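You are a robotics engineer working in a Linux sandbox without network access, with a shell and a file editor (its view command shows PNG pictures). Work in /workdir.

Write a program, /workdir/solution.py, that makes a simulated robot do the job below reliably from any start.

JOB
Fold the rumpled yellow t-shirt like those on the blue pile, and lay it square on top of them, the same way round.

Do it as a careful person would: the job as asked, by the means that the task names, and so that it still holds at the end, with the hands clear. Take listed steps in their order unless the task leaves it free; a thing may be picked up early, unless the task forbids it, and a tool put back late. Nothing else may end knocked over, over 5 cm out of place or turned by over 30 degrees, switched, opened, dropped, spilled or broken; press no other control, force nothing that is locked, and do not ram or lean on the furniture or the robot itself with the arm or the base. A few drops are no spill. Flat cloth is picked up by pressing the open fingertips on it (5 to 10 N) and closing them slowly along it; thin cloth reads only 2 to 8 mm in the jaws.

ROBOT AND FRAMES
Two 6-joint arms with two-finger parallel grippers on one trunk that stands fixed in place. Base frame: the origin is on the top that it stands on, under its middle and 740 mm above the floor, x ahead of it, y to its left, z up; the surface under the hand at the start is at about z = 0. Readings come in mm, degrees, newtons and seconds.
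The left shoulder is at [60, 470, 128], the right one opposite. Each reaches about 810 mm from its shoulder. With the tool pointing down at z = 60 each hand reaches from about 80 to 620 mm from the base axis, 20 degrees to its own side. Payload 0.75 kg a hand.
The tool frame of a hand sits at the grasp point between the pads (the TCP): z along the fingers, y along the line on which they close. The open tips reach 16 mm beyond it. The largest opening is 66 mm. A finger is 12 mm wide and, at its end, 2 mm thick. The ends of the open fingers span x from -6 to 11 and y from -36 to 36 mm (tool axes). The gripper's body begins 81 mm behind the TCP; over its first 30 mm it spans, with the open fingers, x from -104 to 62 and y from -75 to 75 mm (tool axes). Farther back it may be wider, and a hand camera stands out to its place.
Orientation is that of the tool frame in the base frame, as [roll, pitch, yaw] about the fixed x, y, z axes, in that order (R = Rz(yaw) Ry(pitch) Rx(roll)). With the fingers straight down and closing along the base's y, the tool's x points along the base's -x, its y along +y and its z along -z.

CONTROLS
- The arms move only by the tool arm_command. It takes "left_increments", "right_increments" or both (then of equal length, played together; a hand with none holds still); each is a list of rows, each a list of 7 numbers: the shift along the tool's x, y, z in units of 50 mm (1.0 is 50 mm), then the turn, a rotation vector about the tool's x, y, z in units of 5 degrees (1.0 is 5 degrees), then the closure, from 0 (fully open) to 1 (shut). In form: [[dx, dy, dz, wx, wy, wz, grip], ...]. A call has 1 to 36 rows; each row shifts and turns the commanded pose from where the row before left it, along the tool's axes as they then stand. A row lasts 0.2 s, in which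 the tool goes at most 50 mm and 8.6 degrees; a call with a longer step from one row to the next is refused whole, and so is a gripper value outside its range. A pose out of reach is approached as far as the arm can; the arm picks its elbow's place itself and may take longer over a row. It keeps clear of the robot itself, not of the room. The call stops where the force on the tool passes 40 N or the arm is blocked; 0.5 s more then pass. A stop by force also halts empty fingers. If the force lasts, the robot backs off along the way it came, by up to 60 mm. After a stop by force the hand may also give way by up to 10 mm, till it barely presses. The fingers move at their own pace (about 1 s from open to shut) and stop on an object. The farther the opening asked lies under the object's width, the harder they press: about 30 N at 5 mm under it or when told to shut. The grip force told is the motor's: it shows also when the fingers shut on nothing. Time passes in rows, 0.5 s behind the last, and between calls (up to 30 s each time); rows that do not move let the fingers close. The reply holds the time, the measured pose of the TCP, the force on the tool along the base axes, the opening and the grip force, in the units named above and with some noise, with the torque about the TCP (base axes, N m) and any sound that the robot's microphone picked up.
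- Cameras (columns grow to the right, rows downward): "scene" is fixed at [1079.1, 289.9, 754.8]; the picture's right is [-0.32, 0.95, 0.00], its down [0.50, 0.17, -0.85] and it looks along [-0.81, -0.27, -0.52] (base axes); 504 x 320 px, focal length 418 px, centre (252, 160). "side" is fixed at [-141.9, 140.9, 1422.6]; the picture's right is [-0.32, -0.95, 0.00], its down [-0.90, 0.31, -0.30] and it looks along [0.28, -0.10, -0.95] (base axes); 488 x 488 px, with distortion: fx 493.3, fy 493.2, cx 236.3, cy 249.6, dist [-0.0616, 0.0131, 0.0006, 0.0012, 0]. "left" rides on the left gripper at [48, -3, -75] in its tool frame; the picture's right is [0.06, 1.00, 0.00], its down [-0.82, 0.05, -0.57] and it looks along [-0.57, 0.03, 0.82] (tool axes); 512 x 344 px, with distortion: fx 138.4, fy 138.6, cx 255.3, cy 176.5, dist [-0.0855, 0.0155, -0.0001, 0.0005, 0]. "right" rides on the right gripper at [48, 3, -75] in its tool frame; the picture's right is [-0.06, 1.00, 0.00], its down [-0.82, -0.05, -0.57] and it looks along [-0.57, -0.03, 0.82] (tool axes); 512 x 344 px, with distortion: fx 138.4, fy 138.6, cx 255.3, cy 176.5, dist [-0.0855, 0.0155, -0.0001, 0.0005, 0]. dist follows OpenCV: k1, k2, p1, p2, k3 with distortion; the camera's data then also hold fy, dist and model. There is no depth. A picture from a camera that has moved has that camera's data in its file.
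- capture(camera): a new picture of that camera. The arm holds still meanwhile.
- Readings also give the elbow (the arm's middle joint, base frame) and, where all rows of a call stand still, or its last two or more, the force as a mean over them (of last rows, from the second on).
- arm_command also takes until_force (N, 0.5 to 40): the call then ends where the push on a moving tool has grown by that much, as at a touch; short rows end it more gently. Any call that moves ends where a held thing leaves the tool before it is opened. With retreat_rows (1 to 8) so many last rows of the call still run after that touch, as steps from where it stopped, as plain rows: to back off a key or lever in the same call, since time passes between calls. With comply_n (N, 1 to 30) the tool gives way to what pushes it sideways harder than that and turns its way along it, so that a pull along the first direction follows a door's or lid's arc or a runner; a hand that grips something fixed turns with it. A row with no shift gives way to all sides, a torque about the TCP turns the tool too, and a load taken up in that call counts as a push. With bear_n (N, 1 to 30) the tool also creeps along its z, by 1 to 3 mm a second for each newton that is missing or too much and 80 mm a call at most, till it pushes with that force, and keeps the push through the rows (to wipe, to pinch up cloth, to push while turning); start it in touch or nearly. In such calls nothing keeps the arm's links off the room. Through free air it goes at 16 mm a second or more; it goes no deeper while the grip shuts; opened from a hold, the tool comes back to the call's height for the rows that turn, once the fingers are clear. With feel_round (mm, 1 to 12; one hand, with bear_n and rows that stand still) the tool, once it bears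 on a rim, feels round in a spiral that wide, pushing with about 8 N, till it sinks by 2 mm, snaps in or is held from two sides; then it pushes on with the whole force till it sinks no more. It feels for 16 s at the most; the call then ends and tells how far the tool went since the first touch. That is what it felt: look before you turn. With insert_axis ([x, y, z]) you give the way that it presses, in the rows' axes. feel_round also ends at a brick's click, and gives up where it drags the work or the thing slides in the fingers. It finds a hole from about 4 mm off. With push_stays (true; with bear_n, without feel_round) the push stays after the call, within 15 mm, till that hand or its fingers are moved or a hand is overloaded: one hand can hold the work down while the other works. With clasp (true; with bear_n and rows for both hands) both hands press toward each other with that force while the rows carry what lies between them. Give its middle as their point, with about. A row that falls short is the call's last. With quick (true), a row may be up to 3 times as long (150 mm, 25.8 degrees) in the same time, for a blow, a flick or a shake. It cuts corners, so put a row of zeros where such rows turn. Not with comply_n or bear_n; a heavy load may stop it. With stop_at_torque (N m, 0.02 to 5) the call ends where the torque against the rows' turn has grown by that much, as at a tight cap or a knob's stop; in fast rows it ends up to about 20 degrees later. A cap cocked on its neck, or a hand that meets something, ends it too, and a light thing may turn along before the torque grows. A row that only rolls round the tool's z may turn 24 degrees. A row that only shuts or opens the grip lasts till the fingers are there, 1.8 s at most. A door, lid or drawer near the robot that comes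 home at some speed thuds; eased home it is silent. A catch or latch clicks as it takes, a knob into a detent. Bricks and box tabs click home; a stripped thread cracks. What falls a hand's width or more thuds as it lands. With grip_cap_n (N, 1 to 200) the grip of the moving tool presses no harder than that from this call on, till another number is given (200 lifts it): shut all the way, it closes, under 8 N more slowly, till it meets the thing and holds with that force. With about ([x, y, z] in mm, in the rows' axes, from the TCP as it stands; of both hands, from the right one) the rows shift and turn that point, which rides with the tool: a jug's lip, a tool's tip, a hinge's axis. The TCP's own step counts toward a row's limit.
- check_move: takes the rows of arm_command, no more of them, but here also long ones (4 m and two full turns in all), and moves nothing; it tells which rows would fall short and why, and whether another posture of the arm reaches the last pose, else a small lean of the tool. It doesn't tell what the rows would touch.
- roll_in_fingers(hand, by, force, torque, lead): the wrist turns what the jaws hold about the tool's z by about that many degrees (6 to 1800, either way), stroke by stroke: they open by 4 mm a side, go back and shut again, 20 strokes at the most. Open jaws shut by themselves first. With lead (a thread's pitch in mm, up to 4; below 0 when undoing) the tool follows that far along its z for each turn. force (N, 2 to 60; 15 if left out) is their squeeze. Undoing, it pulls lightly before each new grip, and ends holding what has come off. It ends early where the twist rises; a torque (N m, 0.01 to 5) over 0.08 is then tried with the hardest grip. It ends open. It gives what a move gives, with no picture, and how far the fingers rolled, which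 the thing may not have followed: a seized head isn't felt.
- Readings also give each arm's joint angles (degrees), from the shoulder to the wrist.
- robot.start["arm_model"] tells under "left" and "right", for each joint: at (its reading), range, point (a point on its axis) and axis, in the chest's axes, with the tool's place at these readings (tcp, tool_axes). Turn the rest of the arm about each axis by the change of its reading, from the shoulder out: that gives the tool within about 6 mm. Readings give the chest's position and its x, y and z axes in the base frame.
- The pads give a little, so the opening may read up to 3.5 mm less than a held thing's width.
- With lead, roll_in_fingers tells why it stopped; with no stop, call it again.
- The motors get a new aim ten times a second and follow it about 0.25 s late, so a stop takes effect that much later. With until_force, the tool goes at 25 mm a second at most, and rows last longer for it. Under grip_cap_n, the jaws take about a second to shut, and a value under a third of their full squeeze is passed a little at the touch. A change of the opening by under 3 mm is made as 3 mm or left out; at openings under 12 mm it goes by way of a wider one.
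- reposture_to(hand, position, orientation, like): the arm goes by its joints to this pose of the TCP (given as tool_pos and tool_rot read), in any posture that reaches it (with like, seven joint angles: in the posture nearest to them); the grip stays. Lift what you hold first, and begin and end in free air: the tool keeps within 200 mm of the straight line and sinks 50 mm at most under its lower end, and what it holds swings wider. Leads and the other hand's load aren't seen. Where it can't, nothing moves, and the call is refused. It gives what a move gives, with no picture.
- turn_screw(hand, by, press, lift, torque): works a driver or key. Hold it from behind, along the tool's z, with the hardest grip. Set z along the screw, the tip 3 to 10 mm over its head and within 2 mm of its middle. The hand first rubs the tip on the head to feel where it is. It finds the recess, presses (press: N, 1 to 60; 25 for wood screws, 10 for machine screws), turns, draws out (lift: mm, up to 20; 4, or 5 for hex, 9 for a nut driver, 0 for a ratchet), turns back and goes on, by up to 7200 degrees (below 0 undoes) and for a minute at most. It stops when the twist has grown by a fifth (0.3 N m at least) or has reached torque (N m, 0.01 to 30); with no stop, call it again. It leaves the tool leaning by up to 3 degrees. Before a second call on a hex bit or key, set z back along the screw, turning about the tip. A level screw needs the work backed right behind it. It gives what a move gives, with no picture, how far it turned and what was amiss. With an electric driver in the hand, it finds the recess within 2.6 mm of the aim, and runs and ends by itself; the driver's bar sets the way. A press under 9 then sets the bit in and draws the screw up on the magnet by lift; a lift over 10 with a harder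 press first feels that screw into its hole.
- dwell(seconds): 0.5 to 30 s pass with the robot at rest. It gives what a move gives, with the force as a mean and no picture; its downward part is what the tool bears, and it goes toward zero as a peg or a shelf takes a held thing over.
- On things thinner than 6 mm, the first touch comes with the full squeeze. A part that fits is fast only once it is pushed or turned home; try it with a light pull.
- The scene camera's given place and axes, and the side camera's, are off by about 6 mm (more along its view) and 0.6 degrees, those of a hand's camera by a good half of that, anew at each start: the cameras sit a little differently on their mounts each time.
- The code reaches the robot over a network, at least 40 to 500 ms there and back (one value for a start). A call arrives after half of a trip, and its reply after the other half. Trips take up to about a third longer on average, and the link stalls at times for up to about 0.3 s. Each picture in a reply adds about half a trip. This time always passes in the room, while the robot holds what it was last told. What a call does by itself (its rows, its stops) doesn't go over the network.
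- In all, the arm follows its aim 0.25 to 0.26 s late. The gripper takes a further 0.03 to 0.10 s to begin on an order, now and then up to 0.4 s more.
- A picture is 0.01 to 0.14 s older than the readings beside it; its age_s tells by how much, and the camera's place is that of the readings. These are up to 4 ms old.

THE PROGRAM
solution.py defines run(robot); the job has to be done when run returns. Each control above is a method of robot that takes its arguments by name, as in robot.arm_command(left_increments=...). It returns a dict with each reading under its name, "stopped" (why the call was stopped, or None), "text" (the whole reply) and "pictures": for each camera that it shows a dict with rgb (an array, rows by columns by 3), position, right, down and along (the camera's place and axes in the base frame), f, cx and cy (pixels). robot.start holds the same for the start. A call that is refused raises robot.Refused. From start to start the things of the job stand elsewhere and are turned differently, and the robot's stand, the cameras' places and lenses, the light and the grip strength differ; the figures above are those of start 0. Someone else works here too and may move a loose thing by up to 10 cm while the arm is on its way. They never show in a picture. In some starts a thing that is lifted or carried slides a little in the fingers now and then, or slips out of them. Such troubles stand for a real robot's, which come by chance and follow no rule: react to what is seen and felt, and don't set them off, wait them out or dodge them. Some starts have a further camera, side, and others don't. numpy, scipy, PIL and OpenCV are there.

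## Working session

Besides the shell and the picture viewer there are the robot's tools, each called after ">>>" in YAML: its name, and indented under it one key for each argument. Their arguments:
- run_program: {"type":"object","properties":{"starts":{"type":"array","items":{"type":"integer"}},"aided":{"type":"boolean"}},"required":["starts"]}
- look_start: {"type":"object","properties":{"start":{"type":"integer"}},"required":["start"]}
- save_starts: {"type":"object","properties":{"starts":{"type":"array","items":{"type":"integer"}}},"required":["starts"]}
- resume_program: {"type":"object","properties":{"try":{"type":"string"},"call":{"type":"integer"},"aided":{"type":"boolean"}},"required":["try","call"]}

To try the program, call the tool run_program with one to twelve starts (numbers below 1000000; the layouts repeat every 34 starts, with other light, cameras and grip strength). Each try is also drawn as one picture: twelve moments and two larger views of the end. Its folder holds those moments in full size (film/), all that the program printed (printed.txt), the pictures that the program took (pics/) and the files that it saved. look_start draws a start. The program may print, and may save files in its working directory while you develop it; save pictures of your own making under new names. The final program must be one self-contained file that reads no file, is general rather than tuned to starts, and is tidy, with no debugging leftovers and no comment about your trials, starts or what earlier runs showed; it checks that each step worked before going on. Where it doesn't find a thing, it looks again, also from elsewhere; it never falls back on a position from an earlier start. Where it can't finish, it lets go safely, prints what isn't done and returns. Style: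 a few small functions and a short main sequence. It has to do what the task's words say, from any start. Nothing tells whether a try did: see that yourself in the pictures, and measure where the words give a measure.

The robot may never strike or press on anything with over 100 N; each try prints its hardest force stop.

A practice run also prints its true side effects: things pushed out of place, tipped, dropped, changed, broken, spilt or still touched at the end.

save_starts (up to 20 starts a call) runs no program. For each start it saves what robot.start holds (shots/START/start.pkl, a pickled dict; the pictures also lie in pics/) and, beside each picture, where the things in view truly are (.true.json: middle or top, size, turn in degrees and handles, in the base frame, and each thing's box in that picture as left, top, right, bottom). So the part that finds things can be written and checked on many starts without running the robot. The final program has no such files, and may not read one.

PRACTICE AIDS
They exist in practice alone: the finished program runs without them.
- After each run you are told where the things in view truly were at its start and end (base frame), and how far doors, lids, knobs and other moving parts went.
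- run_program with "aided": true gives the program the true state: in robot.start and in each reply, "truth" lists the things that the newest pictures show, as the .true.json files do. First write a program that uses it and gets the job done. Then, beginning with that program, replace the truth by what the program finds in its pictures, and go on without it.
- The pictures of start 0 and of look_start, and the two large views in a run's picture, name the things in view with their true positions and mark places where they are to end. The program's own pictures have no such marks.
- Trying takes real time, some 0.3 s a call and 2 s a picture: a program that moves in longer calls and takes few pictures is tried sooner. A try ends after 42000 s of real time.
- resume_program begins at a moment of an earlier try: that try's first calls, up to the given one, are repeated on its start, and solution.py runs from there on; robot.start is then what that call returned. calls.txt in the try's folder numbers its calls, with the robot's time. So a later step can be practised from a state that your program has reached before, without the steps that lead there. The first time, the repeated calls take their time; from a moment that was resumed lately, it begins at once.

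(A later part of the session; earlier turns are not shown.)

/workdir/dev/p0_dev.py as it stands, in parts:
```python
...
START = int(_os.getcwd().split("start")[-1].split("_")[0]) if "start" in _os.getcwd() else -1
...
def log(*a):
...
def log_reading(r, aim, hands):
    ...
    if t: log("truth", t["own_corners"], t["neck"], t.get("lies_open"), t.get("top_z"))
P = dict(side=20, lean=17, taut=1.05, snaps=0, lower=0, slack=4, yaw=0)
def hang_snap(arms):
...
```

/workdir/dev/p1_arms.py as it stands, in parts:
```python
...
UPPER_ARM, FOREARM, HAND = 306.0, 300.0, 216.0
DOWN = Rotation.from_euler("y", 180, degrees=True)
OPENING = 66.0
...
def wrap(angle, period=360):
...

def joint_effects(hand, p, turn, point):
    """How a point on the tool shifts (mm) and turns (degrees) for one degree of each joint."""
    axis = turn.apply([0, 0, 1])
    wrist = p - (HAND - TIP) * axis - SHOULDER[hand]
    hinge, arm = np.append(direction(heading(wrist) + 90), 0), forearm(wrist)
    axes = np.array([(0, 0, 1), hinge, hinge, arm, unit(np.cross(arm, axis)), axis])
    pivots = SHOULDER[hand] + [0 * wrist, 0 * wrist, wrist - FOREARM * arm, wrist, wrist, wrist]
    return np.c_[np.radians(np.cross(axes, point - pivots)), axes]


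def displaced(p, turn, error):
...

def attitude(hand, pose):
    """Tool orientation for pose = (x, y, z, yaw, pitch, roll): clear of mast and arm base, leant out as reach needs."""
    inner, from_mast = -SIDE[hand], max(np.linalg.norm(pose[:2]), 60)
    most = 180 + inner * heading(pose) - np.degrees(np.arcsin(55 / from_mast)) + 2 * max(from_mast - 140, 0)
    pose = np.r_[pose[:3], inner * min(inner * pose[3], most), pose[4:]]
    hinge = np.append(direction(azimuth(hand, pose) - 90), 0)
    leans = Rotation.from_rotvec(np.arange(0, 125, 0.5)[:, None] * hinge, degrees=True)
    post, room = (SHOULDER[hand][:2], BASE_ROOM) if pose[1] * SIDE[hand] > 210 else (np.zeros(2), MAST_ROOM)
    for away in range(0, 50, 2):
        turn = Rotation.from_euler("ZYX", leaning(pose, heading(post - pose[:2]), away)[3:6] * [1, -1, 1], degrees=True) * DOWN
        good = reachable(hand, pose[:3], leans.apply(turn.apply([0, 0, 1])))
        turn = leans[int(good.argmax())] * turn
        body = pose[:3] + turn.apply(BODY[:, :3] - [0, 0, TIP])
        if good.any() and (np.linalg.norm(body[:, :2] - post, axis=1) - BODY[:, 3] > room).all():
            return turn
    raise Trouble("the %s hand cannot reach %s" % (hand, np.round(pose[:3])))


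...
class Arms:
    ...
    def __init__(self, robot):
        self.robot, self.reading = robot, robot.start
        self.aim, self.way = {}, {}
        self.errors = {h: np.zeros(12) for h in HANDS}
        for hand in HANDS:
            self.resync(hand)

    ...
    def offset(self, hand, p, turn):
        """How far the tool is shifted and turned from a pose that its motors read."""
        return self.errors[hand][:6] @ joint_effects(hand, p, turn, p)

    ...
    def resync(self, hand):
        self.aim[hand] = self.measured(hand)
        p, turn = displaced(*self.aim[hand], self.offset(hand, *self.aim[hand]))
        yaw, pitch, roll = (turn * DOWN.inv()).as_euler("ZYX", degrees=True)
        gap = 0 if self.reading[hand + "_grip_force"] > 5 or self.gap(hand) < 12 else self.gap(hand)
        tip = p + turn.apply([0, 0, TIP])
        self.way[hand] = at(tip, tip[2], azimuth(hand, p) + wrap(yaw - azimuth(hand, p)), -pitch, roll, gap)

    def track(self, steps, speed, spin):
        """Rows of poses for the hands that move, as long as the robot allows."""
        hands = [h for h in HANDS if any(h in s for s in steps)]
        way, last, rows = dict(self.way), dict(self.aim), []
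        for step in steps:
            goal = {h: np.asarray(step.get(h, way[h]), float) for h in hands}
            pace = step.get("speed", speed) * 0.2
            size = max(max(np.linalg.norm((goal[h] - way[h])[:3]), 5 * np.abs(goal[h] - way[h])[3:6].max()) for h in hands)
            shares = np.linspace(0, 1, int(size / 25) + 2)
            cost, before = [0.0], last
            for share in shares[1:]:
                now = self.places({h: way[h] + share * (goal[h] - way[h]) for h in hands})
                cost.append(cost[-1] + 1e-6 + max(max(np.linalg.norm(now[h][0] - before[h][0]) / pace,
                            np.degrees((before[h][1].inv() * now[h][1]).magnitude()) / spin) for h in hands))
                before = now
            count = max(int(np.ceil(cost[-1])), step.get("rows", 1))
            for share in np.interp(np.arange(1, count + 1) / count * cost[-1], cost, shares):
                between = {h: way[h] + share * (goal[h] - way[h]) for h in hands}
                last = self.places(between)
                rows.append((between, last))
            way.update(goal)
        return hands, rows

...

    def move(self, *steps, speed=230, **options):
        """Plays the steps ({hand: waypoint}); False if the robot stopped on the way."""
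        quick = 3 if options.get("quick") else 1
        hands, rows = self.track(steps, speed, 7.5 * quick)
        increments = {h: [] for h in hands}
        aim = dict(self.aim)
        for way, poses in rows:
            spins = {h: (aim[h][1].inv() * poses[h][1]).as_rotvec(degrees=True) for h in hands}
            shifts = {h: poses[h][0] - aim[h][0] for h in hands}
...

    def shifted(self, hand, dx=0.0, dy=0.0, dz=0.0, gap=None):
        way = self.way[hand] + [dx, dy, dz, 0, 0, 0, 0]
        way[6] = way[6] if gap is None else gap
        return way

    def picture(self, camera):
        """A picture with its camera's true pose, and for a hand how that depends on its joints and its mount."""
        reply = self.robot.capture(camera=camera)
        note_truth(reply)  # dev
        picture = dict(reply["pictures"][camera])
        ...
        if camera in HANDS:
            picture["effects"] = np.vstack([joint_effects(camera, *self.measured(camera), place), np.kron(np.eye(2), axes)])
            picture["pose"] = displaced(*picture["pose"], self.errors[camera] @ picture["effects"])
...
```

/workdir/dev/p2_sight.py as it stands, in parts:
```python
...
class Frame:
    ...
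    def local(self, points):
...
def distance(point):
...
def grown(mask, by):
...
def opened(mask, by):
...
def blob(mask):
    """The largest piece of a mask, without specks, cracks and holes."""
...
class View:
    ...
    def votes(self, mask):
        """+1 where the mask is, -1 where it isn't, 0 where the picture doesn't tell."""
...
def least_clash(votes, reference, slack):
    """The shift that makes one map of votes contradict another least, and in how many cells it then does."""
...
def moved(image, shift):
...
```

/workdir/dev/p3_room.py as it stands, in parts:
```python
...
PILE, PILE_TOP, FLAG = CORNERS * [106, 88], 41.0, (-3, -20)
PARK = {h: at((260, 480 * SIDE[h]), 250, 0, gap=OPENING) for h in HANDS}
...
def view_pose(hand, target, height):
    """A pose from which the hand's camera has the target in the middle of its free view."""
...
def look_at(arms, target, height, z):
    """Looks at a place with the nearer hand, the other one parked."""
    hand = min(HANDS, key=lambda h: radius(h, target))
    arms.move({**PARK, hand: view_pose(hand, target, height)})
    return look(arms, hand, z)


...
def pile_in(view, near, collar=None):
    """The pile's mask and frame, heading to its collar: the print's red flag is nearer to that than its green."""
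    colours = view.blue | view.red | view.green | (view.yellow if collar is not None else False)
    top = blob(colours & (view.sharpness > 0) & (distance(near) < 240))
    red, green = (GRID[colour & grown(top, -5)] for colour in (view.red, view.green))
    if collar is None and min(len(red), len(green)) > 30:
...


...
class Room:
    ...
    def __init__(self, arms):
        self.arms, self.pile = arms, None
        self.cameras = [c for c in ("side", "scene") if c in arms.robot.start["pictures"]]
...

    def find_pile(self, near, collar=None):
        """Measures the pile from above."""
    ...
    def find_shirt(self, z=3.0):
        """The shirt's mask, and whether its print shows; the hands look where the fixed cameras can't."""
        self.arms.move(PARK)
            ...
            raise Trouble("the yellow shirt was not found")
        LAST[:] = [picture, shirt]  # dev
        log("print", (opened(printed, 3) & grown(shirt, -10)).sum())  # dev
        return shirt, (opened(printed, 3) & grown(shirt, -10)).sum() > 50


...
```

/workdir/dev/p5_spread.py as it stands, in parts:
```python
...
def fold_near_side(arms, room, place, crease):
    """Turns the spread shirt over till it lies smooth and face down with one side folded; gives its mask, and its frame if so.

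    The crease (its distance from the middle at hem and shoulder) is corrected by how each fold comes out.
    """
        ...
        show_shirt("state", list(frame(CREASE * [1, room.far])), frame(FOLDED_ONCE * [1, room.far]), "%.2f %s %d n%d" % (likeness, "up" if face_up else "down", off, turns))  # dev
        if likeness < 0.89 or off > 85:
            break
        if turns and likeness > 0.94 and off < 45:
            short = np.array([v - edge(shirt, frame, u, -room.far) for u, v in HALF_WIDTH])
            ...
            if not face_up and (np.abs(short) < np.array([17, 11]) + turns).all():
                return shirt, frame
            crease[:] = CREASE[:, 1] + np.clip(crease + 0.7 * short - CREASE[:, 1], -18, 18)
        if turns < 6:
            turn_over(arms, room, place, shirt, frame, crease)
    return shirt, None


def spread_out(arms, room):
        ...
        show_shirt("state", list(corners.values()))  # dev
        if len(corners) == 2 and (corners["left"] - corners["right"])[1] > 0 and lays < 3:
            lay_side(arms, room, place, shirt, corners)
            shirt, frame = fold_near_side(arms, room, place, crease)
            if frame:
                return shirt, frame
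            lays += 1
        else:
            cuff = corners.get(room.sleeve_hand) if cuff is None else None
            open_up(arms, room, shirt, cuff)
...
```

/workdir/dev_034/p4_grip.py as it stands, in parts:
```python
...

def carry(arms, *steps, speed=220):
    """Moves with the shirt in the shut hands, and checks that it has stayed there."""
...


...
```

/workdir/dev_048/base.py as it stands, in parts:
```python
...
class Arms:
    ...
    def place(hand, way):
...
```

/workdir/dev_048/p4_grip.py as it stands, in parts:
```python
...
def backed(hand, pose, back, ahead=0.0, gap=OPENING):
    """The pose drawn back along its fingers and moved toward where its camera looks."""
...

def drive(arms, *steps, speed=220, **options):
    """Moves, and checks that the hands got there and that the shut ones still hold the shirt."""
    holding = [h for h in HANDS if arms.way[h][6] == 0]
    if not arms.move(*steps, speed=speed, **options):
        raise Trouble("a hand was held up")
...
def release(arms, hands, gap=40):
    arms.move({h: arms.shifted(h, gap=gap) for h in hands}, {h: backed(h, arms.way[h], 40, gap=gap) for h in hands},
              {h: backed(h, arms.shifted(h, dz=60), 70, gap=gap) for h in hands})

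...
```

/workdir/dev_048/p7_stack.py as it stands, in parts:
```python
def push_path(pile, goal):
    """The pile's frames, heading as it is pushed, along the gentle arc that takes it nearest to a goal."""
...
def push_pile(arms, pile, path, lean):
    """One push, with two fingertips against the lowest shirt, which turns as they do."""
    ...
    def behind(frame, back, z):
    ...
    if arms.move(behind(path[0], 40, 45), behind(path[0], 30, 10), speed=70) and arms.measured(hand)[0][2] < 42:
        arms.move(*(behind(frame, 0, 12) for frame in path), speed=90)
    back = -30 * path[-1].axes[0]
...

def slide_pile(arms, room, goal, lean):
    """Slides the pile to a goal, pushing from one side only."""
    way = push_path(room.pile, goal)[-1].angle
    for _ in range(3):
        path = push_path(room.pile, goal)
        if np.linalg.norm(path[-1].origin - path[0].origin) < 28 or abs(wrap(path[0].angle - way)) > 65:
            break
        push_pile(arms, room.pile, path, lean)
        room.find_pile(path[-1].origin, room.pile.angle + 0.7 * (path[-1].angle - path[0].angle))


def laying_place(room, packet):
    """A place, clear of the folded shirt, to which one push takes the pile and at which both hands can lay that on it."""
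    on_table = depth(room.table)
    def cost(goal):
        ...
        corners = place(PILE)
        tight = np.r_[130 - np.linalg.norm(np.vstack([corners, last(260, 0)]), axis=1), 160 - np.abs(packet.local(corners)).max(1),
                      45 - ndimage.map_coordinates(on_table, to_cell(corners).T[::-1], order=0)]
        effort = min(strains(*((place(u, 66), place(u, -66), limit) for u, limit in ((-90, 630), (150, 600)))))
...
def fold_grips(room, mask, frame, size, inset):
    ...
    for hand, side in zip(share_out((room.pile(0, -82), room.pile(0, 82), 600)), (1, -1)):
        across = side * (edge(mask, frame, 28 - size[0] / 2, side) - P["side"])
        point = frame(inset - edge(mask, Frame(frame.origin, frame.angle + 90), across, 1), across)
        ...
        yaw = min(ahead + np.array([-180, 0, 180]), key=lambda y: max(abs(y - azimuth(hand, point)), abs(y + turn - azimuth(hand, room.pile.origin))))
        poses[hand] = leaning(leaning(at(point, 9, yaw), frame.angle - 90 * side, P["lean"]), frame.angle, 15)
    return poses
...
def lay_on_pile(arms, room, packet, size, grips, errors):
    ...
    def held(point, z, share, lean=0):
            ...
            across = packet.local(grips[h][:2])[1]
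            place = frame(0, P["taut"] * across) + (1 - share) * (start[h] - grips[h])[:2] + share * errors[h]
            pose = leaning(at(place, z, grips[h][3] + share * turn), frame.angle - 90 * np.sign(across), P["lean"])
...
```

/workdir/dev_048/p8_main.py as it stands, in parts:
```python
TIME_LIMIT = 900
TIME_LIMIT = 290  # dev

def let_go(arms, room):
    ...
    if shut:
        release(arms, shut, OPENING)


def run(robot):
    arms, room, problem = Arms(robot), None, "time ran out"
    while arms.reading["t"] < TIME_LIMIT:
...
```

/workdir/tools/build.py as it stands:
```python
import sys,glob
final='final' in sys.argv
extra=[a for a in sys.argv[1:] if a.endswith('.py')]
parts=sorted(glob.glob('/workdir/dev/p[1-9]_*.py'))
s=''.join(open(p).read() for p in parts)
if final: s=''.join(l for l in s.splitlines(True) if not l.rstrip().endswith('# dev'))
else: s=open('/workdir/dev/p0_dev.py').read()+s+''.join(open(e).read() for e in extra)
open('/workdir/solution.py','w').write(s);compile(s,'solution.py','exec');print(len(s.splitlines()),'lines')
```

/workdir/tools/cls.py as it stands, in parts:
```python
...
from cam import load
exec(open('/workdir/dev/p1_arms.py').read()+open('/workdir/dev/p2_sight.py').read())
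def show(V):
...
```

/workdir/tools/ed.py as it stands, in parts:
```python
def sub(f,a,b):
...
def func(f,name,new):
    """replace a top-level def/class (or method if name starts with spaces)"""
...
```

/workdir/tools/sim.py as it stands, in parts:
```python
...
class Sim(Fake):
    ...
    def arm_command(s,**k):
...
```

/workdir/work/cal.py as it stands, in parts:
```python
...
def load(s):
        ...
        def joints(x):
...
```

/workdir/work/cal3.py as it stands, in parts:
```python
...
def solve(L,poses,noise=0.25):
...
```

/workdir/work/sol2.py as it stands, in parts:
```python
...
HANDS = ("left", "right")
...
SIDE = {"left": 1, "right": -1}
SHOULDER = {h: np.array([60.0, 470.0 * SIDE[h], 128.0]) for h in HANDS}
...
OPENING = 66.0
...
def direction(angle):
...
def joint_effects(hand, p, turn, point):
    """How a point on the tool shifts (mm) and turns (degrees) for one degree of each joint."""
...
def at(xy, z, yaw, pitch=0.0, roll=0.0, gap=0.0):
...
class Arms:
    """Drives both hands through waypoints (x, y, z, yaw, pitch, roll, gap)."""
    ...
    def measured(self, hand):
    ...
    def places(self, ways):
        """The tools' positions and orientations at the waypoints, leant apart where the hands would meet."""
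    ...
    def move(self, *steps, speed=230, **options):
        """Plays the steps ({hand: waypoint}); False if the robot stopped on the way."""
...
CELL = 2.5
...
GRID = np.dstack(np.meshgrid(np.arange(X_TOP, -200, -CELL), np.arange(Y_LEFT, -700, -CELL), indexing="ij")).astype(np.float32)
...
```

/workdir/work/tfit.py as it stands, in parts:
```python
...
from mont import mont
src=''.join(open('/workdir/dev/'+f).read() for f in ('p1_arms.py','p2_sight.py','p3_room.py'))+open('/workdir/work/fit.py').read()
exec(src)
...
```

```bash
cd /workdir; cat tools/dm.py | head -30; ls runs/048_start22/*.jpg | wc -l; grep -h "hang \|\] hang\|flag\|packet \|sight\|laid \[" runs/048_start22/log.txt | grep -v saved | tail -17 | cut -c9-330; python tools/dm.py 048 22,89,25,18,20 packet,laid 6 0.9
```

```text
import sys,glob,cv2,numpy as np
sys.path.insert(0,'/workdir/tools')
from mont import mont
# dm.py run starts pattern cols scale
run=sys.argv[1];starts=sys.argv[2].split(',');pat=sys.argv[3];cols=int(sys.argv[4]);sc=float(sys.argv[5])
if starts==['all']: starts=sorted([d.split('start')[1] for d in glob.glob(f'/workdir/runs/{run}_start*')],key=int)
S=[];L=[]
for s in starts:
    fs=sorted(sum([glob.glob(f'/workdir/runs/{run}_start{s}/d*{p}*.jpg') for p in pat.split(',')],[]))
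    for f in fs:
        im=cv2.imread(f)
        if im.shape[:2]==(525,700): im=im[60:430,110:590]
        S.append(im);L.append(s+' '+f.split('/')[-1][1:-4])
cv2.imwrite('/workdir/view/a.png',mont(S,cols,sc,L))
46
sight {'left': array([ 7.5, -7.5]), 'right': array([ 0., -5.])}
sight {'left': array([ 5., -5.]), 'right': array([10., -5.])}
packet [206. 168.] [ 233. -157.] -98.74616241455078
flag right [ -3. -10.] 95
flag left [-0.  1.] 109
sight {'left': array([-2.5,  7.5]), 'right': array([-7.5, 10. ])}
hang {'left': [270.0, -112.0, 104.0], 'right': [183.0, -97.0, 114.0]} [[188.0, -233.0, 7.0], [222.0, -228.0, 4.0], [147.0, -142.0, 25.0], [281.0, -153.0, 12.0]] [201.0, -216.0, 2.0]
hang {'left': [269.0, -148.0, 201.0], 'right': [182.0, -134.0, 209.0]} [[184.0, -157.0, 9.0], [284.0, -172.0, 23.0], [167.0, -135.0, 70.0], [281.0, -140.0, 90.0]] [216.0, -128.0, 16.0]
hang {'left': [268.0, -148.0, 279.0], 'right': [181.0, -132.0, 284.0]} [[189.0, -153.0, 84.0], [293.0, -176.0, 103.0], [178.0, -131.0, 139.0], [282.0, -142.0, 166.0]] [220.0, -123.0, 91.0]
hang {'left': [259.0, -22.0, 289.0], 'right': [173.0, -49.0, 285.0]} [[190.0, -62.0, 85.0], [269.0, -31.0, 104.0], [175.0, -48.0, 146.0], [270.0, -6.0, 172.0]] [207.0, -15.0, 93.0]
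hang {'left': [236.0, 98.0, 285.0], 'right': [171.0, 30.0, 275.0]} [[195.0, 33.0, 75.0], [240.0, 100.0, 97.0], [177.0, 37.0, 141.0], [236.0, 121.0, 169.0]] [186.0, 90.0, 87.0]
hang {'left': [213.0, 217.0, 288.0], 'right': [178.0, 124.0, 276.0]} [[201.0, 134.0, 78.0], [218.0, 218.0, 98.0], [183.0, 133.0, 144.0], [204.0, 236.0, 171.0]] [173.0, 184.0, 90.0]
hang {'left': [213.0, 217.0, 235.0], 'right': [182.0, 124.0, 221.0]} [[196.0, 134.0, 22.0], [217.0, 220.0, 45.0], [182.0, 134.0, 91.0], [204.0, 238.0, 118.0]] [170.0, 189.0, 36.0]
hang {'left': [226.0, 209.0, 188.0], 'right': [199.0, 115.0, 180.0]} [[214.0, 124.0, 7.0], [230.0, 214.0, 8.0], [181.0, 125.0, 52.0], [203.0, 230.0, 74.0]] [189.0, 175.0, 2.0]
hang {'left': [317.0, 178.0, 149.0], 'right': [291.0, 82.0, 158.0]} [[200.0, 113.0, 7.0], [224.0, 211.0, 17.0], [211.0, 99.0, 62.0], [236.0, 198.0, 74.0]] [192.0, 152.0, 11.0]
hang {'left': [429.0, 141.0, 60.0], 'right': [400.0, 49.0, 65.0]} [[233.0, 93.0, 45.0], [265.0, 201.0, 53.0], [287.0, 76.0, 65.0], [322.0, 179.0, 57.0]] [246.0, 140.0, 49.0]
laid [[-2.0, 8.0], [22.0, -12.0]] [-1.  3.] {'shirt': {'name': 'yellow t-shirt', 'centre': [342.0, 116.0, 57.0], 'corners': [[263.0, 224.0, 67.0], [224.0, 66.0, 51.0], [412.0, 19.0, 51.0], [458.0, 158.0, 59.0]], 'top_z': 79.0, 'own_corners': [[233.0, 92.0, 43.0], [264.0, 201.0, 51.0], [285.0, 77.0, 65.0], [321.0, 179.0, 
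```

View /workdir/view/a.png

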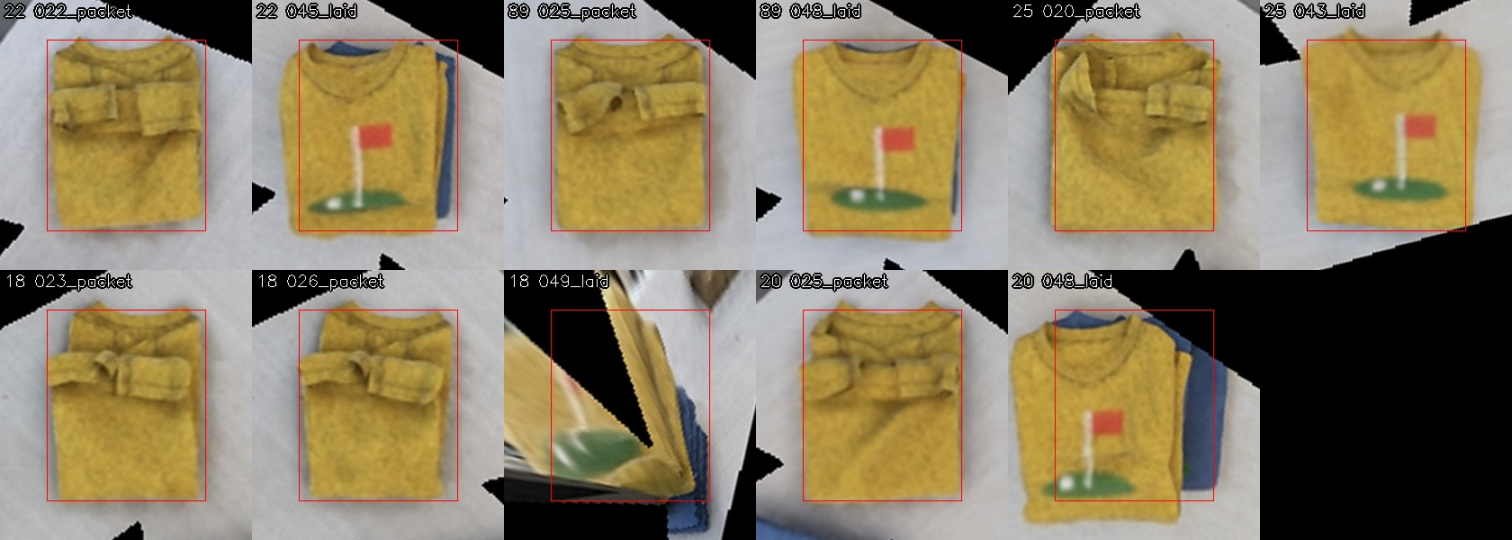

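```bash
cd /workdir; cat > dev/e51.py <<'E'

def run(robot):
    import pickle
    arms = Arms(robot); out = []; g = np.random.default_rng(START); drift = {h: np.zeros(3) for h in HANDS}
    w = {h: np.array([400., -20, 200, 0, 0, 0]) for h in HANDS}
    for k in range(70):
        for h in HANDS:
            w[h] = np.clip(w[h] + g.normal(size=6) * [70, 12, 60, 25, 8, 8] * g.choice([0.15, 0.5, 1.3]), [280, -25, 170, -80, -10, -20], [540, 5, 380, 80, 25, 20])
        ways = {h: at(SHOULDER[h][:2] + w[h][0] * direction(w[h][1] * SIDE[h]), w[h][2], w[h][1] * SIDE[h] + w[h][3], w[h][4], w[h][5], OPENING) for h in HANDS}
        goal = arms.places(ways)
        if not arms.move(ways): break
        out.append({h: (goal[h][0] - drift[h], goal[h][1], *arms.measured(h), arms.reading[h + "_joint angles"]) for h in HANDS})
        for h in HANDS: drift[h] += arms.aim[h][0] - goal[h][0]
    pickle.dump(out, open("lag.pkl", "wb"))
E
python tools/build.py dev/e51.py
```

```text
1262 lines
```

>>> run_program:
  starts: [18,22,27,4]
  aided: true

```text
start 18: the program ran to its end; ended at 103 s after 70 calls; force stops 0; side effects: none; picture: runs/051_start18/film.png
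truly, at the start (base frame, mm): yellow t-shirt middle [203.0, -151.0, 28.0], its own corners (two of the hem, then the upper outer ends) [[138.0, -156.0, 2.0], [195.0, -228.0, 2.0], [233.0, -243.0, 1.0], [133.0, -89.0, 1.0]], the middle of its top edge [303.0, -135.0, 2.0], 20% lying open; folded blue t-shirt middle [485.0, -441.0, 31.0], turned -44.0 degrees; folded blue t-shirt middle [491.0, -447.0, 10.0], turned -46.0 degrees
truly, at the end (base frame, mm): yellow t-shirt middle [203.0, -151.0, 28.0], its own corners (two of the hem, then the upper outer ends) [[138.0, -156.0, 2.0], [195.0, -228.0, 2.0], [233.0, -243.0, 1.0], [133.0, -89.0, 1.0]], the middle of its top edge [303.0, -135.0, 2.0], 20% lying open; folded blue t-shirt middle [485.0, -441.0, 31.0], turned -44.0 degrees; folded blue t-shirt middle [491.0, -447.0, 10.0], turned -46.0 degrees

start 22: the program ran to its end; ended at 120 s after 70 calls; force stops 0; side effects: none; picture: runs/051_start22/film.png
truly, at the start (base frame, mm): yellow t-shirt middle [184.0, 76.0, 28.0], its own corners (two of the hem, then the upper outer ends) [[207.0, 15.0, 2.0], [260.0, 90.0, 2.0], [263.0, 131.0, 1.0], [145.0, -9.0, 1.0]], the middle of its top edge [140.0, 168.0, 2.0], 21% lying open; folded blue t-shirt middle [512.0, 414.0, 31.0], turned 46.0 degrees; folded blue t-shirt middle [518.0, 420.0, 10.0], turned 44.0 degrees
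truly, at the end (base frame, mm): yellow t-shirt middle [184.0, 76.0, 28.0], its own corners (two of the hem, then the upper outer ends) [[207.0, 15.0, 2.0], [260.0, 90.0, 2.0], [263.0, 131.0, 1.0], [145.0, -9.0, 1.0]], the middle of its top edge [140.0, 168.0, 2.0], 21% lying open; folded blue t-shirt middle [512.0, 414.0, 31.0], turned 46.0 degrees; folded blue t-shirt middle [518.0, 420.0, 10.0], turned 44.0 degrees; sale sign middle [332.0, 658.0, 71.0], turned 45.0 degrees

start 27: the program ran to its end; ended at 96 s after 70 calls; force stops 0; side effects: none; picture: runs/051_start27/film.png
truly, at the start (base frame, mm): yellow t-shirt middle [144.0, -204.0, 28.0], its own corners (two of the hem, then the upper outer ends) [[197.0, -243.0, 2.0], [200.0, -151.0, 2.0], [181.0, -115.0, 1.0], [157.0, -297.0, 1.0]], the middle of its top edge [57.0, -151.0, 2.0], 21% lying open; folded blue t-shirt middle [119.0, 205.0, 31.0], turned 91.0 degrees; folded blue t-shirt middle [120.0, 213.0, 10.0], turned 89.0 degrees
truly, at the end (base frame, mm): yellow t-shirt middle [144.0, -204.0, 28.0], its own corners (two of the hem, then the upper outer ends) [[197.0, -243.0, 2.0], [200.0, -151.0, 2.0], [181.0, -115.0, 1.0], [157.0, -297.0, 1.0]], the middle of its top edge [57.0, -151.0, 2.0], 21% lying open

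start 4: the program ran to its end; ended at 108 s after 70 calls; force stops 0; side effects: none; picture: runs/051_start4/film.png
truly, at the start (base frame, mm): yellow t-shirt middle [273.0, 103.0, 28.0], its own corners (two of the hem, then the upper outer ends) [[313.0, 51.0, 2.0], [343.0, 137.0, 2.0], [335.0, 178.0, 1.0], [259.0, 11.0, 1.0]], the middle of its top edge [206.0, 180.0, 2.0], 20% lying open; folded blue t-shirt middle [512.0, 414.0, 31.0], turned 46.0 degrees; folded blue t-shirt middle [518.0, 420.0, 10.0], turned 44.0 degrees
truly, at the end (base frame, mm): yellow t-shirt middle [273.0, 103.0, 28.0], its own corners (two of the hem, then the upper outer ends) [[313.0, 51.0, 2.0], [343.0, 137.0, 2.0], [335.0, 178.0, 1.0], [259.0, 11.0, 1.0]], the middle of its top edge [206.0, 180.0, 2.0], 20% lying open; folded blue t-shirt middle [512.0, 414.0, 31.0], turned 46.0 degrees; folded blue t-shirt middle [518.0, 420.0, 10.0], turned 44.0 degrees; sale sign middle [332.0, 658.0, 71.0], turned 45.0 degrees
```

```bash
cd /workdir; cat > work/lag.py <<'E'
import sys; sys.path.insert(0,'work')
import numpy as np, pickle, sol2 as S
np.set_printoptions(precision=2,suppress=True,linewidth=190)
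import cv2
img=np.full((8*130,6*250,3),255,np.uint8); row=0
for s in (18,22,27,4):
    out=pickle.load(open('runs/051_start%d/lag.pkl'%s,'rb'))
    for h in S.HANDS:
        E=[];Q=[]
        for o in out:
            cp,cr,p,r,q=o[h]; J=S.joint_effects(h,p,r,p)
            E.append(np.linalg.solve(J.T,np.r_[p-cp,(r*cr.inv()).as_rotvec(degrees=True)])); Q.append(np.delete(q,2)*[-S.SIDE[h],1,1,-S.SIDE[h],1,-S.SIDE[h]])
        E=np.array(E)[1:];D=np.diff(Q,axis=0); o=[]
        for k in range(6):
            m=np.abs(D[:,k])>0.5; A=np.c_[np.sign(D[m,k]),np.ones(m.sum())]; c=np.linalg.lstsq(A,E[m,k],rcond=None)[0]; o.append('%5.2f %5.2f ±%.2f'%(*c,(E[m,k]-A@c).std()))
            for d,e in zip(D[:,k],E[:,k]): cv2.circle(img,(int(k*250+125+np.arcsinh(d)*26),int(row*130+65-e*40)),2,(0,0,0),-1)
            cv2.rectangle(img,(k*250,row*130),(k*250+250,row*130+130),(200,0,0))
        print(s,h[0],len(E),' | '.join(o)); row+=1
cv2.imwrite('view/a.png',img)
E
python work/lag.py
```

```text
18 l 69 -0.22 -0.16 ±0.25 | -0.56  0.27 ±0.43 | -0.32 -0.11 ±0.61 | -0.22  0.21 ±0.29 | -0.10  0.18 ±0.36 | -0.41 -0.18 ±0.26
18 r 69 -0.23  0.04 ±0.21 | -0.36 -0.11 ±0.25 | -0.56  0.23 ±0.19 | -0.13 -0.12 ±0.25 | -0.17  0.09 ±0.16 | -0.30  0.06 ±0.28
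22 l 69 -0.16  0.14 ±0.19 | -0.48  0.75 ±0.54 | -0.33 -0.48 ±0.79 | -0.23 -0.37 ±0.25 | -0.21  0.48 ±0.49 | -0.45  0.09 ±0.31
22 r 69 -0.22 -0.07 ±0.26 | -0.48  0.40 ±0.54 | -0.23 -0.10 ±0.66 | -0.18 -0.12 ±0.27 | -0.11  0.29 ±0.41 | -0.39  0.07 ±0.27
27 l 69 -0.23 -0.13 ±0.27 | -0.56  0.66 ±0.74 | -0.23 -0.56 ±1.00 | -0.20  0.17 ±0.33 | -0.22  0.57 ±0.54 | -0.40 -0.07 ±0.28
27 r 69 -0.31 -0.18 ±0.17 | -0.51  0.70 ±0.48 | -0.23 -0.45 ±0.63 | -0.21  0.27 ±0.24 | -0.12  0.46 ±0.40 | -0.45 -0.11 ±0.22
4 l 69 -0.24  0.38 ±0.27 | -0.40  0.15 ±0.29 | -0.55  0.33 ±0.37 | -0.12 -0.55 ±0.25 | -0.07 -0.07 ±0.25 | -0.44  0.29 ±0.26
4 r 69 -0.23  0.05 ±0.40 | -0.45  0.20 ±0.54 | -0.45  0.01 ±0.70 | -0.17 -0.19 ±0.34 | -0.07  0.32 ±0.45 | -0.36  0.04 ±0.38
```

```bash
cd /workdir; cat > work/lag2.py <<'E'
import sys; sys.path.insert(0,'work')
import numpy as np, pickle, sol2 as S
np.set_printoptions(precision=2,suppress=True,linewidth=190)
W=np.array([1,1,1,5,5,5.])
for s in (18,22,27,4):
    out=pickle.load(open('runs/051_start%d/lag.pkl'%s,'rb'))
    for h in S.HANDS:
        Q=np.array([np.delete(o[h][4],2)*[-S.SIDE[h],1,1,-S.SIDE[h],1,-S.SIDE[h]] for o in out]); D=np.diff(Q,axis=0)
        A=[];b=[]
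        for o,d in zip(out[1:],D):
            if (np.abs(d[:3])<0.25).any(): continue
            cp,cr,p,r,q=o[h]; J=S.joint_effects(h,p,r,p)
            rigid=np.eye(6); rigid[3:,:3]=np.radians(np.cross(np.eye(3),p-S.SHOULDER[h]-[350,0,100]))
            A.append(np.vstack([J*np.sign(d)[:,None],rigid,J[1:3]*J[1:3,2:3]]).T*W[:,None]); b.append(np.r_[p-cp,(r*cr.inv()).as_rotvec(degrees=True)]*W)
        A=np.vstack(A);b=np.hstack(b)
        for n in (12,14):
            c=np.linalg.lstsq(A[:,:n],b,rcond=None)[0]; print(s,h[0],c,((b-A[:,:n]@c).reshape(-1,6)/W).std(0))
E
python work/lag2.py
```

```text
18 l [-0.22 -0.46 -0.44 -0.15 -0.1  -0.37 -0.32 -0.15 -1.4   0.23  0.3   0.06] [1.4  1.   1.89 0.29 0.31 0.18]
18 l [-0.22 -0.48 -0.43 -0.15 -0.08 -0.36 -0.5  -0.13  3.1   0.14 -0.47  0.06 -0.08 -0.04] [1.35 0.87 2.04 0.19 0.27 0.18]
18 r [-0.25 -0.37 -0.5  -0.15 -0.09 -0.33 -1.2  -0.61 -0.91 -0.11  0.16 -0.03] [0.81 0.73 1.12 0.24 0.24 0.2 ]
18 r [-0.25 -0.38 -0.49 -0.16 -0.08 -0.33 -1.74 -0.83  3.41  0.12 -0.52 -0.03 -0.12 -0.02] [0.8  0.77 1.02 0.15 0.22 0.2 ]
22 l [-0.11 -0.39 -0.24 -0.2  -0.02 -0.39  0.09 -0.83 -3.05 -0.24  0.74  0.03] [1.54 1.36 2.04 0.36 0.36 0.25]
22 l [-0.12 -0.41 -0.25 -0.2  -0.   -0.39 -0.24 -0.52  2.96 -0.41 -0.27  0.04 -0.1  -0.05] [1.43 1.19 2.06 0.21 0.31 0.25]
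22 r [-0.21 -0.43 -0.31 -0.18 -0.16 -0.33 -0.45 -0.92 -2.66 -0.09  0.65 -0.07] [1.59 1.4  3.11 0.32 0.49 0.26]
22 r [-0.23 -0.44 -0.3  -0.18 -0.13 -0.32 -2.01 -0.93  6.93 -0.01 -1.01 -0.06 -0.18 -0.04] [1.44 1.04 2.82 0.16 0.38 0.26]
27 l [-0.23 -0.52 -0.31 -0.18 -0.04 -0.41  0.3   0.14 -2.39  0.2   0.47 -0.06] [1.95 1.25 2.68 0.41 0.53 0.2 ]
27 l [-0.24 -0.48 -0.26 -0.16  0.   -0.44 -0.05  0.33  5.35  0.06 -0.83 -0.06 -0.13 -0.07] [1.4  1.06 2.8  0.2  0.42 0.2 ]
27 r [-0.24 -0.43 -0.39 -0.18 -0.1  -0.4   0.48 -0.03 -3.08  0.11  0.72 -0.03] [1.63 0.96 2.38 0.39 0.43 0.2 ]
27 r [-0.26 -0.47 -0.36 -0.2  -0.08 -0.41 -0.05 -0.42  3.84  0.33 -0.43 -0.02 -0.12 -0.05] [1.47 1.1  2.23 0.2  0.32 0.2 ]
4 l [-0.24 -0.41 -0.52 -0.09 -0.1  -0.39 -0.54 -0.13 -3.31 -0.46  0.44  0.03] [1.17 0.94 1.52 0.31 0.25 0.2 ]
4 l [-0.25 -0.42 -0.51 -0.12 -0.09 -0.39 -1.47  0.01  3.   -0.63 -0.57  0.03 -0.16 -0.03] [1.12 0.99 1.46 0.17 0.21 0.2 ]
4 r [-0.22 -0.48 -0.5  -0.15 -0.08 -0.27 -0.94 -0.85 -1.72 -0.24  0.37  0.03] [1.85 1.62 2.38 0.36 0.41 0.23]
4 r [-0.23 -0.59 -0.52 -0.19 -0.07 -0.29 -2.34 -0.98  5.48 -0.02 -0.78  0.04 -0.16 -0.01] [1.62 1.24 2.04 0.18 0.31 0.23]
```

```bash
cd /workdir; cat > /tmp/e.py <<'E'
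import sys; sys.path.insert(0,'tools')
from ed import *
sub('p1_arms.py','''DOWN = Rot''','''FRICTION, SAG = np.array([(0.24, 0.44, 0.49, 0.17, 0.1, 0.38), (0, 0.12, 0.04, 0, 0, 0)])
DOWN = Rot''')
sub('p1_arms.py','''def joint_effects(hand, p, turn, point):
    """How a point on the tool shifts (mm) and turns (degrees) for one degree of each joint."""''','''def joint_effects(hand, p, turn, beside=0):
    """How the tool, or a point beside it, shifts (mm) and turns (degrees) for one degree of each joint."""''')
sub('p1_arms.py','point - pivots','p + beside - pivots')
sub('p1_arms.py','joint_effects(hand, p, turn, p)','joint_effects(hand, p, turn)')
sub('p1_arms.py','''            picture["effects"] = np.vstack([joint_effects(camera, *self.measured(camera), place), np.kron(np.eye(2), axes)])''',
'''            p, turn = self.measured(camera)
            picture["effects"] = np.vstack([joint_effects(camera, p, turn, place - p), np.kron(np.eye(2), axes)])''')
sub('p1_arms.py','''def attitude(hand''','''def difference(pose, other):
    return np.r_[pose[0] - other[0], (pose[1] * other[1].inv()).as_rotvec(degrees=True)]


def attitude(hand''')
sub('p1_arms.py','self.aim, self.way = {}, {}','self.aim, self.way, self.lag = {}, {}, {}')
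sub('p1_arms.py','        self.aim[hand] = self.measured(hand)\n','        self.aim[hand], self.lag[hand] = self.measured(hand), np.zeros(6)\n')
func('p1_arms.py','    move','''
    def lead(self, hand, pose):
        """Aims at a pose; gives the command that gets the tool there against the friction and sag of its joints."""
        effects = joint_effects(hand, *pose)
        turned = np.linalg.lstsq(effects.T, difference(pose, self.aim[hand]), rcond=0.003)[0]
        self.aim[hand], self.lag[hand] = pose, np.clip(self.lag[hand] + 2 * turned, -FRICTION, FRICTION)
        return displaced(*pose, (self.lag[hand] + SAG * effects[:, 2]) @ effects)

    def increments(self, hands, rows, quick):
        """The rows as the robot takes them, split where they are too long."""
        increments, last = {h: [] for h in hands}, {h: self.lead(h, self.aim[h]) for h in hands}
        for way, poses in rows:
            steps = {h: difference(self.lead(h, poses[h]), last[h]) for h in hands}
            parts = int(max((np.linalg.norm(step.reshape(2, 3), axis=1) / (49.5, 8.5)).max() for step in steps.values()) / quick) + 1
            for h in hands * parts:
                shift, spin = last[h][1].inv().apply(steps[h].reshape(2, 3) / parts)
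                increments[h].append(np.r_[shift / 50, spin / 5, np.clip(1 - way[h][6] / OPENING, 0, 1)].tolist())
                last[h] = displaced(*last[h], steps[h] / parts)
        return increments

    def move(self, *steps, speed=230, **options):
        """Plays the steps ({hand: waypoint}); False if the robot stopped on the way."""
        hands, rows = self.track(steps, speed)
        increments = self.increments(hands, rows)
        self.way.update(rows[-1][0])
        for first in range(0, len(increments[hands[0]]), 36):
            self.reading = self.robot.arm_command(**{h + "_increments": increments[h][first:first + 36] for h in hands}, **options)
            log_reading(self.reading, self.aim, hands)  # dev
            if self.reading["stopped"]:
                break
        errors = {h: difference(self.measured(h), self.aim[h]) for h in hands}
        short = [h for h in hands if self.reading["stopped"] or np.linalg.norm(errors[h][:2 if options else 3]) > 45]
        for h, error in errors.items():
            self.aim[h] = displaced(*self.aim[h], np.r_[0, 0, error[2] - 4, 0, 0, 0] if options else 0.5 * error)
        for h in short:
            self.resync(h)
        return not short
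''')
sub('p1_arms.py','hands, rows, quick):','hands, rows):')
sub('p1_arms.py',' for step in steps.values()) / quick) + 1',' for step in steps.values())) + 1')
sub('p1_arms.py','def track(self, steps, speed, spin):','def track(self, steps, speed):')
sub('p1_arms.py','.magnitude()) / spin)','.magnitude()) / 7.5)')
s=open('dev/p1_arms.py').read().replace('**options','**press').replace('if options else','if press else'); open('dev/p1_arms.py','w').write(s)
sub('p1_arms.py','''    def shifted(self''','''    def repose(self, hand, way):
        """Gets a hand to a waypoint, by its joints if the straight way is barred."""
        if not self.move({hand: way}):
            self.reading = self.robot.reposture_to(hand=hand, position=way[:3].tolist(), orientation=[180, 0, 180])
            self.resync(hand)

    def shifted(self''')
sub('p4_grip.py','speed=220, **options):','speed=220):')
sub('p4_grip.py','speed=speed, **options):','speed=speed):')
sub('p4_grip.py','''              {h: backed(h, arms.shifted(h, dz=60), 70, gap=gap) for h in hands})''',
'''              {h: backed(h, arms.shifted(h, dz=85), 45, gap=gap) * [1, 1, 1, 1, 0.7, 0.7, 1] for h in hands})''')
sub('p3_room.py','''    arms.move({**PARK, hand: view_pose(hand, target, height)})
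    return look''','''    drive(arms, {**PARK, hand: view_pose(hand, target, height)})
    return look''')
sub('p3_room.py','''    colours = view.blue | view.red | view.green | (view.yellow if collar is not None else False)
    top = blob(colours & (view.sharpness > 0) & (distance(near) < 240))
''','''    around = (view.sharpness > 0) & (distance(near) < 240)
    top = blob((view.blue | view.red | view.green) & around)
    if collar is not None and top.sum() * CELL ** 2 < 28000:
        top = blob((view.blue | view.yellow) & around)
''')
sub('p3_room.py','''        """The shirt's mask, and whether its print shows; the hands look where the fixed cameras can't."""''',
'''        """The shirt's mask, and whether its print shows; the hands look where the fixed cameras can't, and fix its place."""''')
sub('p3_room.py','''        LAST[:] = [picture, shirt]  # dev
        log("print", (opened(printed, 3) & grown(shirt, -10)).sum())  # dev
        return shirt, (opened(printed, 3) & grown(shirt, -10)).sum() > 50''','''        if not self.skew.any() and shirt.sum() * CELL ** 2 > 55000:
            view = look_at(self.arms, GRID[shirt].mean(0), 330, z)
            self.skew = 0.1 - least_clash(view.votes(view.yellow) * grown(shirt, 90), votes, 60)[0]
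            log("skew", self.skew)  # dev
        LAST[:] = [np.dstack([moved(c, self.skew) for c in np.moveaxis(picture, 2, 0)]).astype(np.uint8), shirt]  # dev
        return moved(shirt, self.skew) > 0, (opened(printed, 3) & grown(shirt, -10)).sum() > 50''')
sub('p3_room.py','self.arms, self.pile = arms, None','self.arms, self.pile, self.skew = arms, None, np.zeros(2)')
# state machine
sub('p5_spread.py','''        if likeness < 0.89 or off > 85:
            break
        if turns and likeness > 0.94 and off < 45:''','''        if likeness < 0.89 or off > (55 if turns else 85):
            break
        if turns and likeness > 0.93 and off < 45:''')
sub('p5_spread.py','''                return shirt, frame
            crease[:]''','''                return shirt, frame, False
            crease[:]''')
sub('p5_spread.py','''    return shirt, None

''','''    return shirt, None, turns > 0 or off > 90

''')
sub('p5_spread.py','''gives its mask, and its frame if so.

    The crease''','''gives its mask, its frame if it
    does, and whether its hem is twisted.

    The crease''')
sub('p5_spread.py','''and lays < 3:''','''and lays < 2:''')
sub('p5_spread.py','''            shirt, frame = fold_near_side''','''            shirt, frame, twisted = fold_near_side''')
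sub('p5_spread.py','''            lays += 1
''','''            lays += 1 + twisted
''')
sub('p5_spread.py','''corners.get(room.sleeve_hand) if cuff is None else None''','''corners.get(room.sleeve_hand) if cuff is None or lays else None''')
# stack
s=open('dev/p7_stack.py').read().replace('P["side"]','36').replace('P["lean"]','26').replace('P["taut"]','1.06'); open('dev/p7_stack.py','w').write(s)
sub('p7_stack.py','behind(frame, 0, 12) for frame in path','behind(frame, 0, 10) for frame in path')
func('p7_stack.py','slide_pile','''
def slide_pile(arms, room, goal, lean):
    """Slides the pile to a goal, pushing from one side only, with a look on the way if that is long."""
    way = push_path(room.pile, goal)[-1].angle
    for _ in range(4):
        path = push_path(room.pile, goal)
        if np.linalg.norm(path[-1].origin - path[0].origin) < 22 or abs(wrap(path[0].angle - way)) > 65:
            break
        path = path[:len(path) // 2 + 1] if len(path) > 5 and P["halves"] else path
        log("push to", path[-1].origin.round(), round(room.pile.angle + path[-1].angle - path[0].angle))  # dev
        push_pile(arms, room.pile, path, lean)
        room.find_pile(path[-1].origin, room.pile.angle + 0.7 * (path[-1].angle - path[0].angle))
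''')
sub('p7_stack.py','''160 - np.abs(packet.local(corners)).max(1),
''','''
                      *(45 - (np.abs(a.local(b(PILE))) - PILE[0]).max(1) for a, b in ((packet, place), (place, packet))),
''')
sub('p7_stack.py','axis=1), \n','axis=1),\n')
sub('p8_main.py','''        release(arms, shut, OPENING)
''','''        release(arms, shut, OPENING)
    for hand in HANDS:
        arms.move({hand: arms.shifted(hand, dz=max(0, 130 - arms.way[hand][2]))})
        arms.repose(hand, PARK[hand])
''')
sub('p0_dev.py','P = dict(','P = dict(halves=START % 4 < 2, ')
E
python /tmp/e.py; python tools/build.py; grep -n "quick" dev/p[1-9]*.py; (timeout 280 python tools/sim.py 0 2>&1 | tail -32) ; 
```

```text
1270 lines
 calibrated [-0.0, 0.1, 0.1, 0.1, -0.2, -0.1, 0.2, 0.2, 0.2, 0.1, 0.2, 0.1] [785, np.float64(11.819), np.float64(0.08)]
 calibrated [1.0, 0.0, 0.0, -0.4, 0.8, 1.7, -3.0, -0.0, 0.7, 0.1, -0.3, -0.1] [855, np.float64(11.976), np.float64(0.05)]
 pile [ 407. -371.] 45 None None None
 plan [ 212.5 -175. ] 85 275
 state side  0 27
 plan [237.5  62.5] -90 88
 plan [262.5 -62.5] 90 199
 span 442.6474493589868
 plan [75. 50.] 10 335
 skew [2.6 0.1]
 state side  2 75
 state 0.994 up 9 0 [ 215. -175.] 85.0
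 state 0.995 down 8 1 [ 215. -176.] 85.0
 crease [79. 97.] [70. 84.]
 strip [420. 182.] [237.  35.] 85.03025817871094
 pile [ 407. -372.] 45 None None None
 push to [ 314. -257.] 33
 pile [ 313. -260.] 33 None None None
 push to [ 265. -170.] 24
 pile [ 261. -176.] 23 None None None
 packet [219. 177.] [241. 136.] 84.80557250976562
 flag left [4. 7.] 161
 flag right [1. 6.] 174
 straddled {'left': 7.0, 'right': 7.0}
 laid [[5.0, 6.0], [5.0, 6.0]] [ -3. -19.] {}
 push to [ 407. -373.] 50
 pile [ 400. -375.] 49 None None None
The shirt is folded and lies on the pile.
0 t=255
```

```bash
cd /workdir; sed -i 's/TIME_LIMIT = 290/TIME_LIMIT = 320/' dev/p8_main.py; python tools/build.py; rm -rf dev_052; cp -r dev dev_052
```

```text
1270 lines
```

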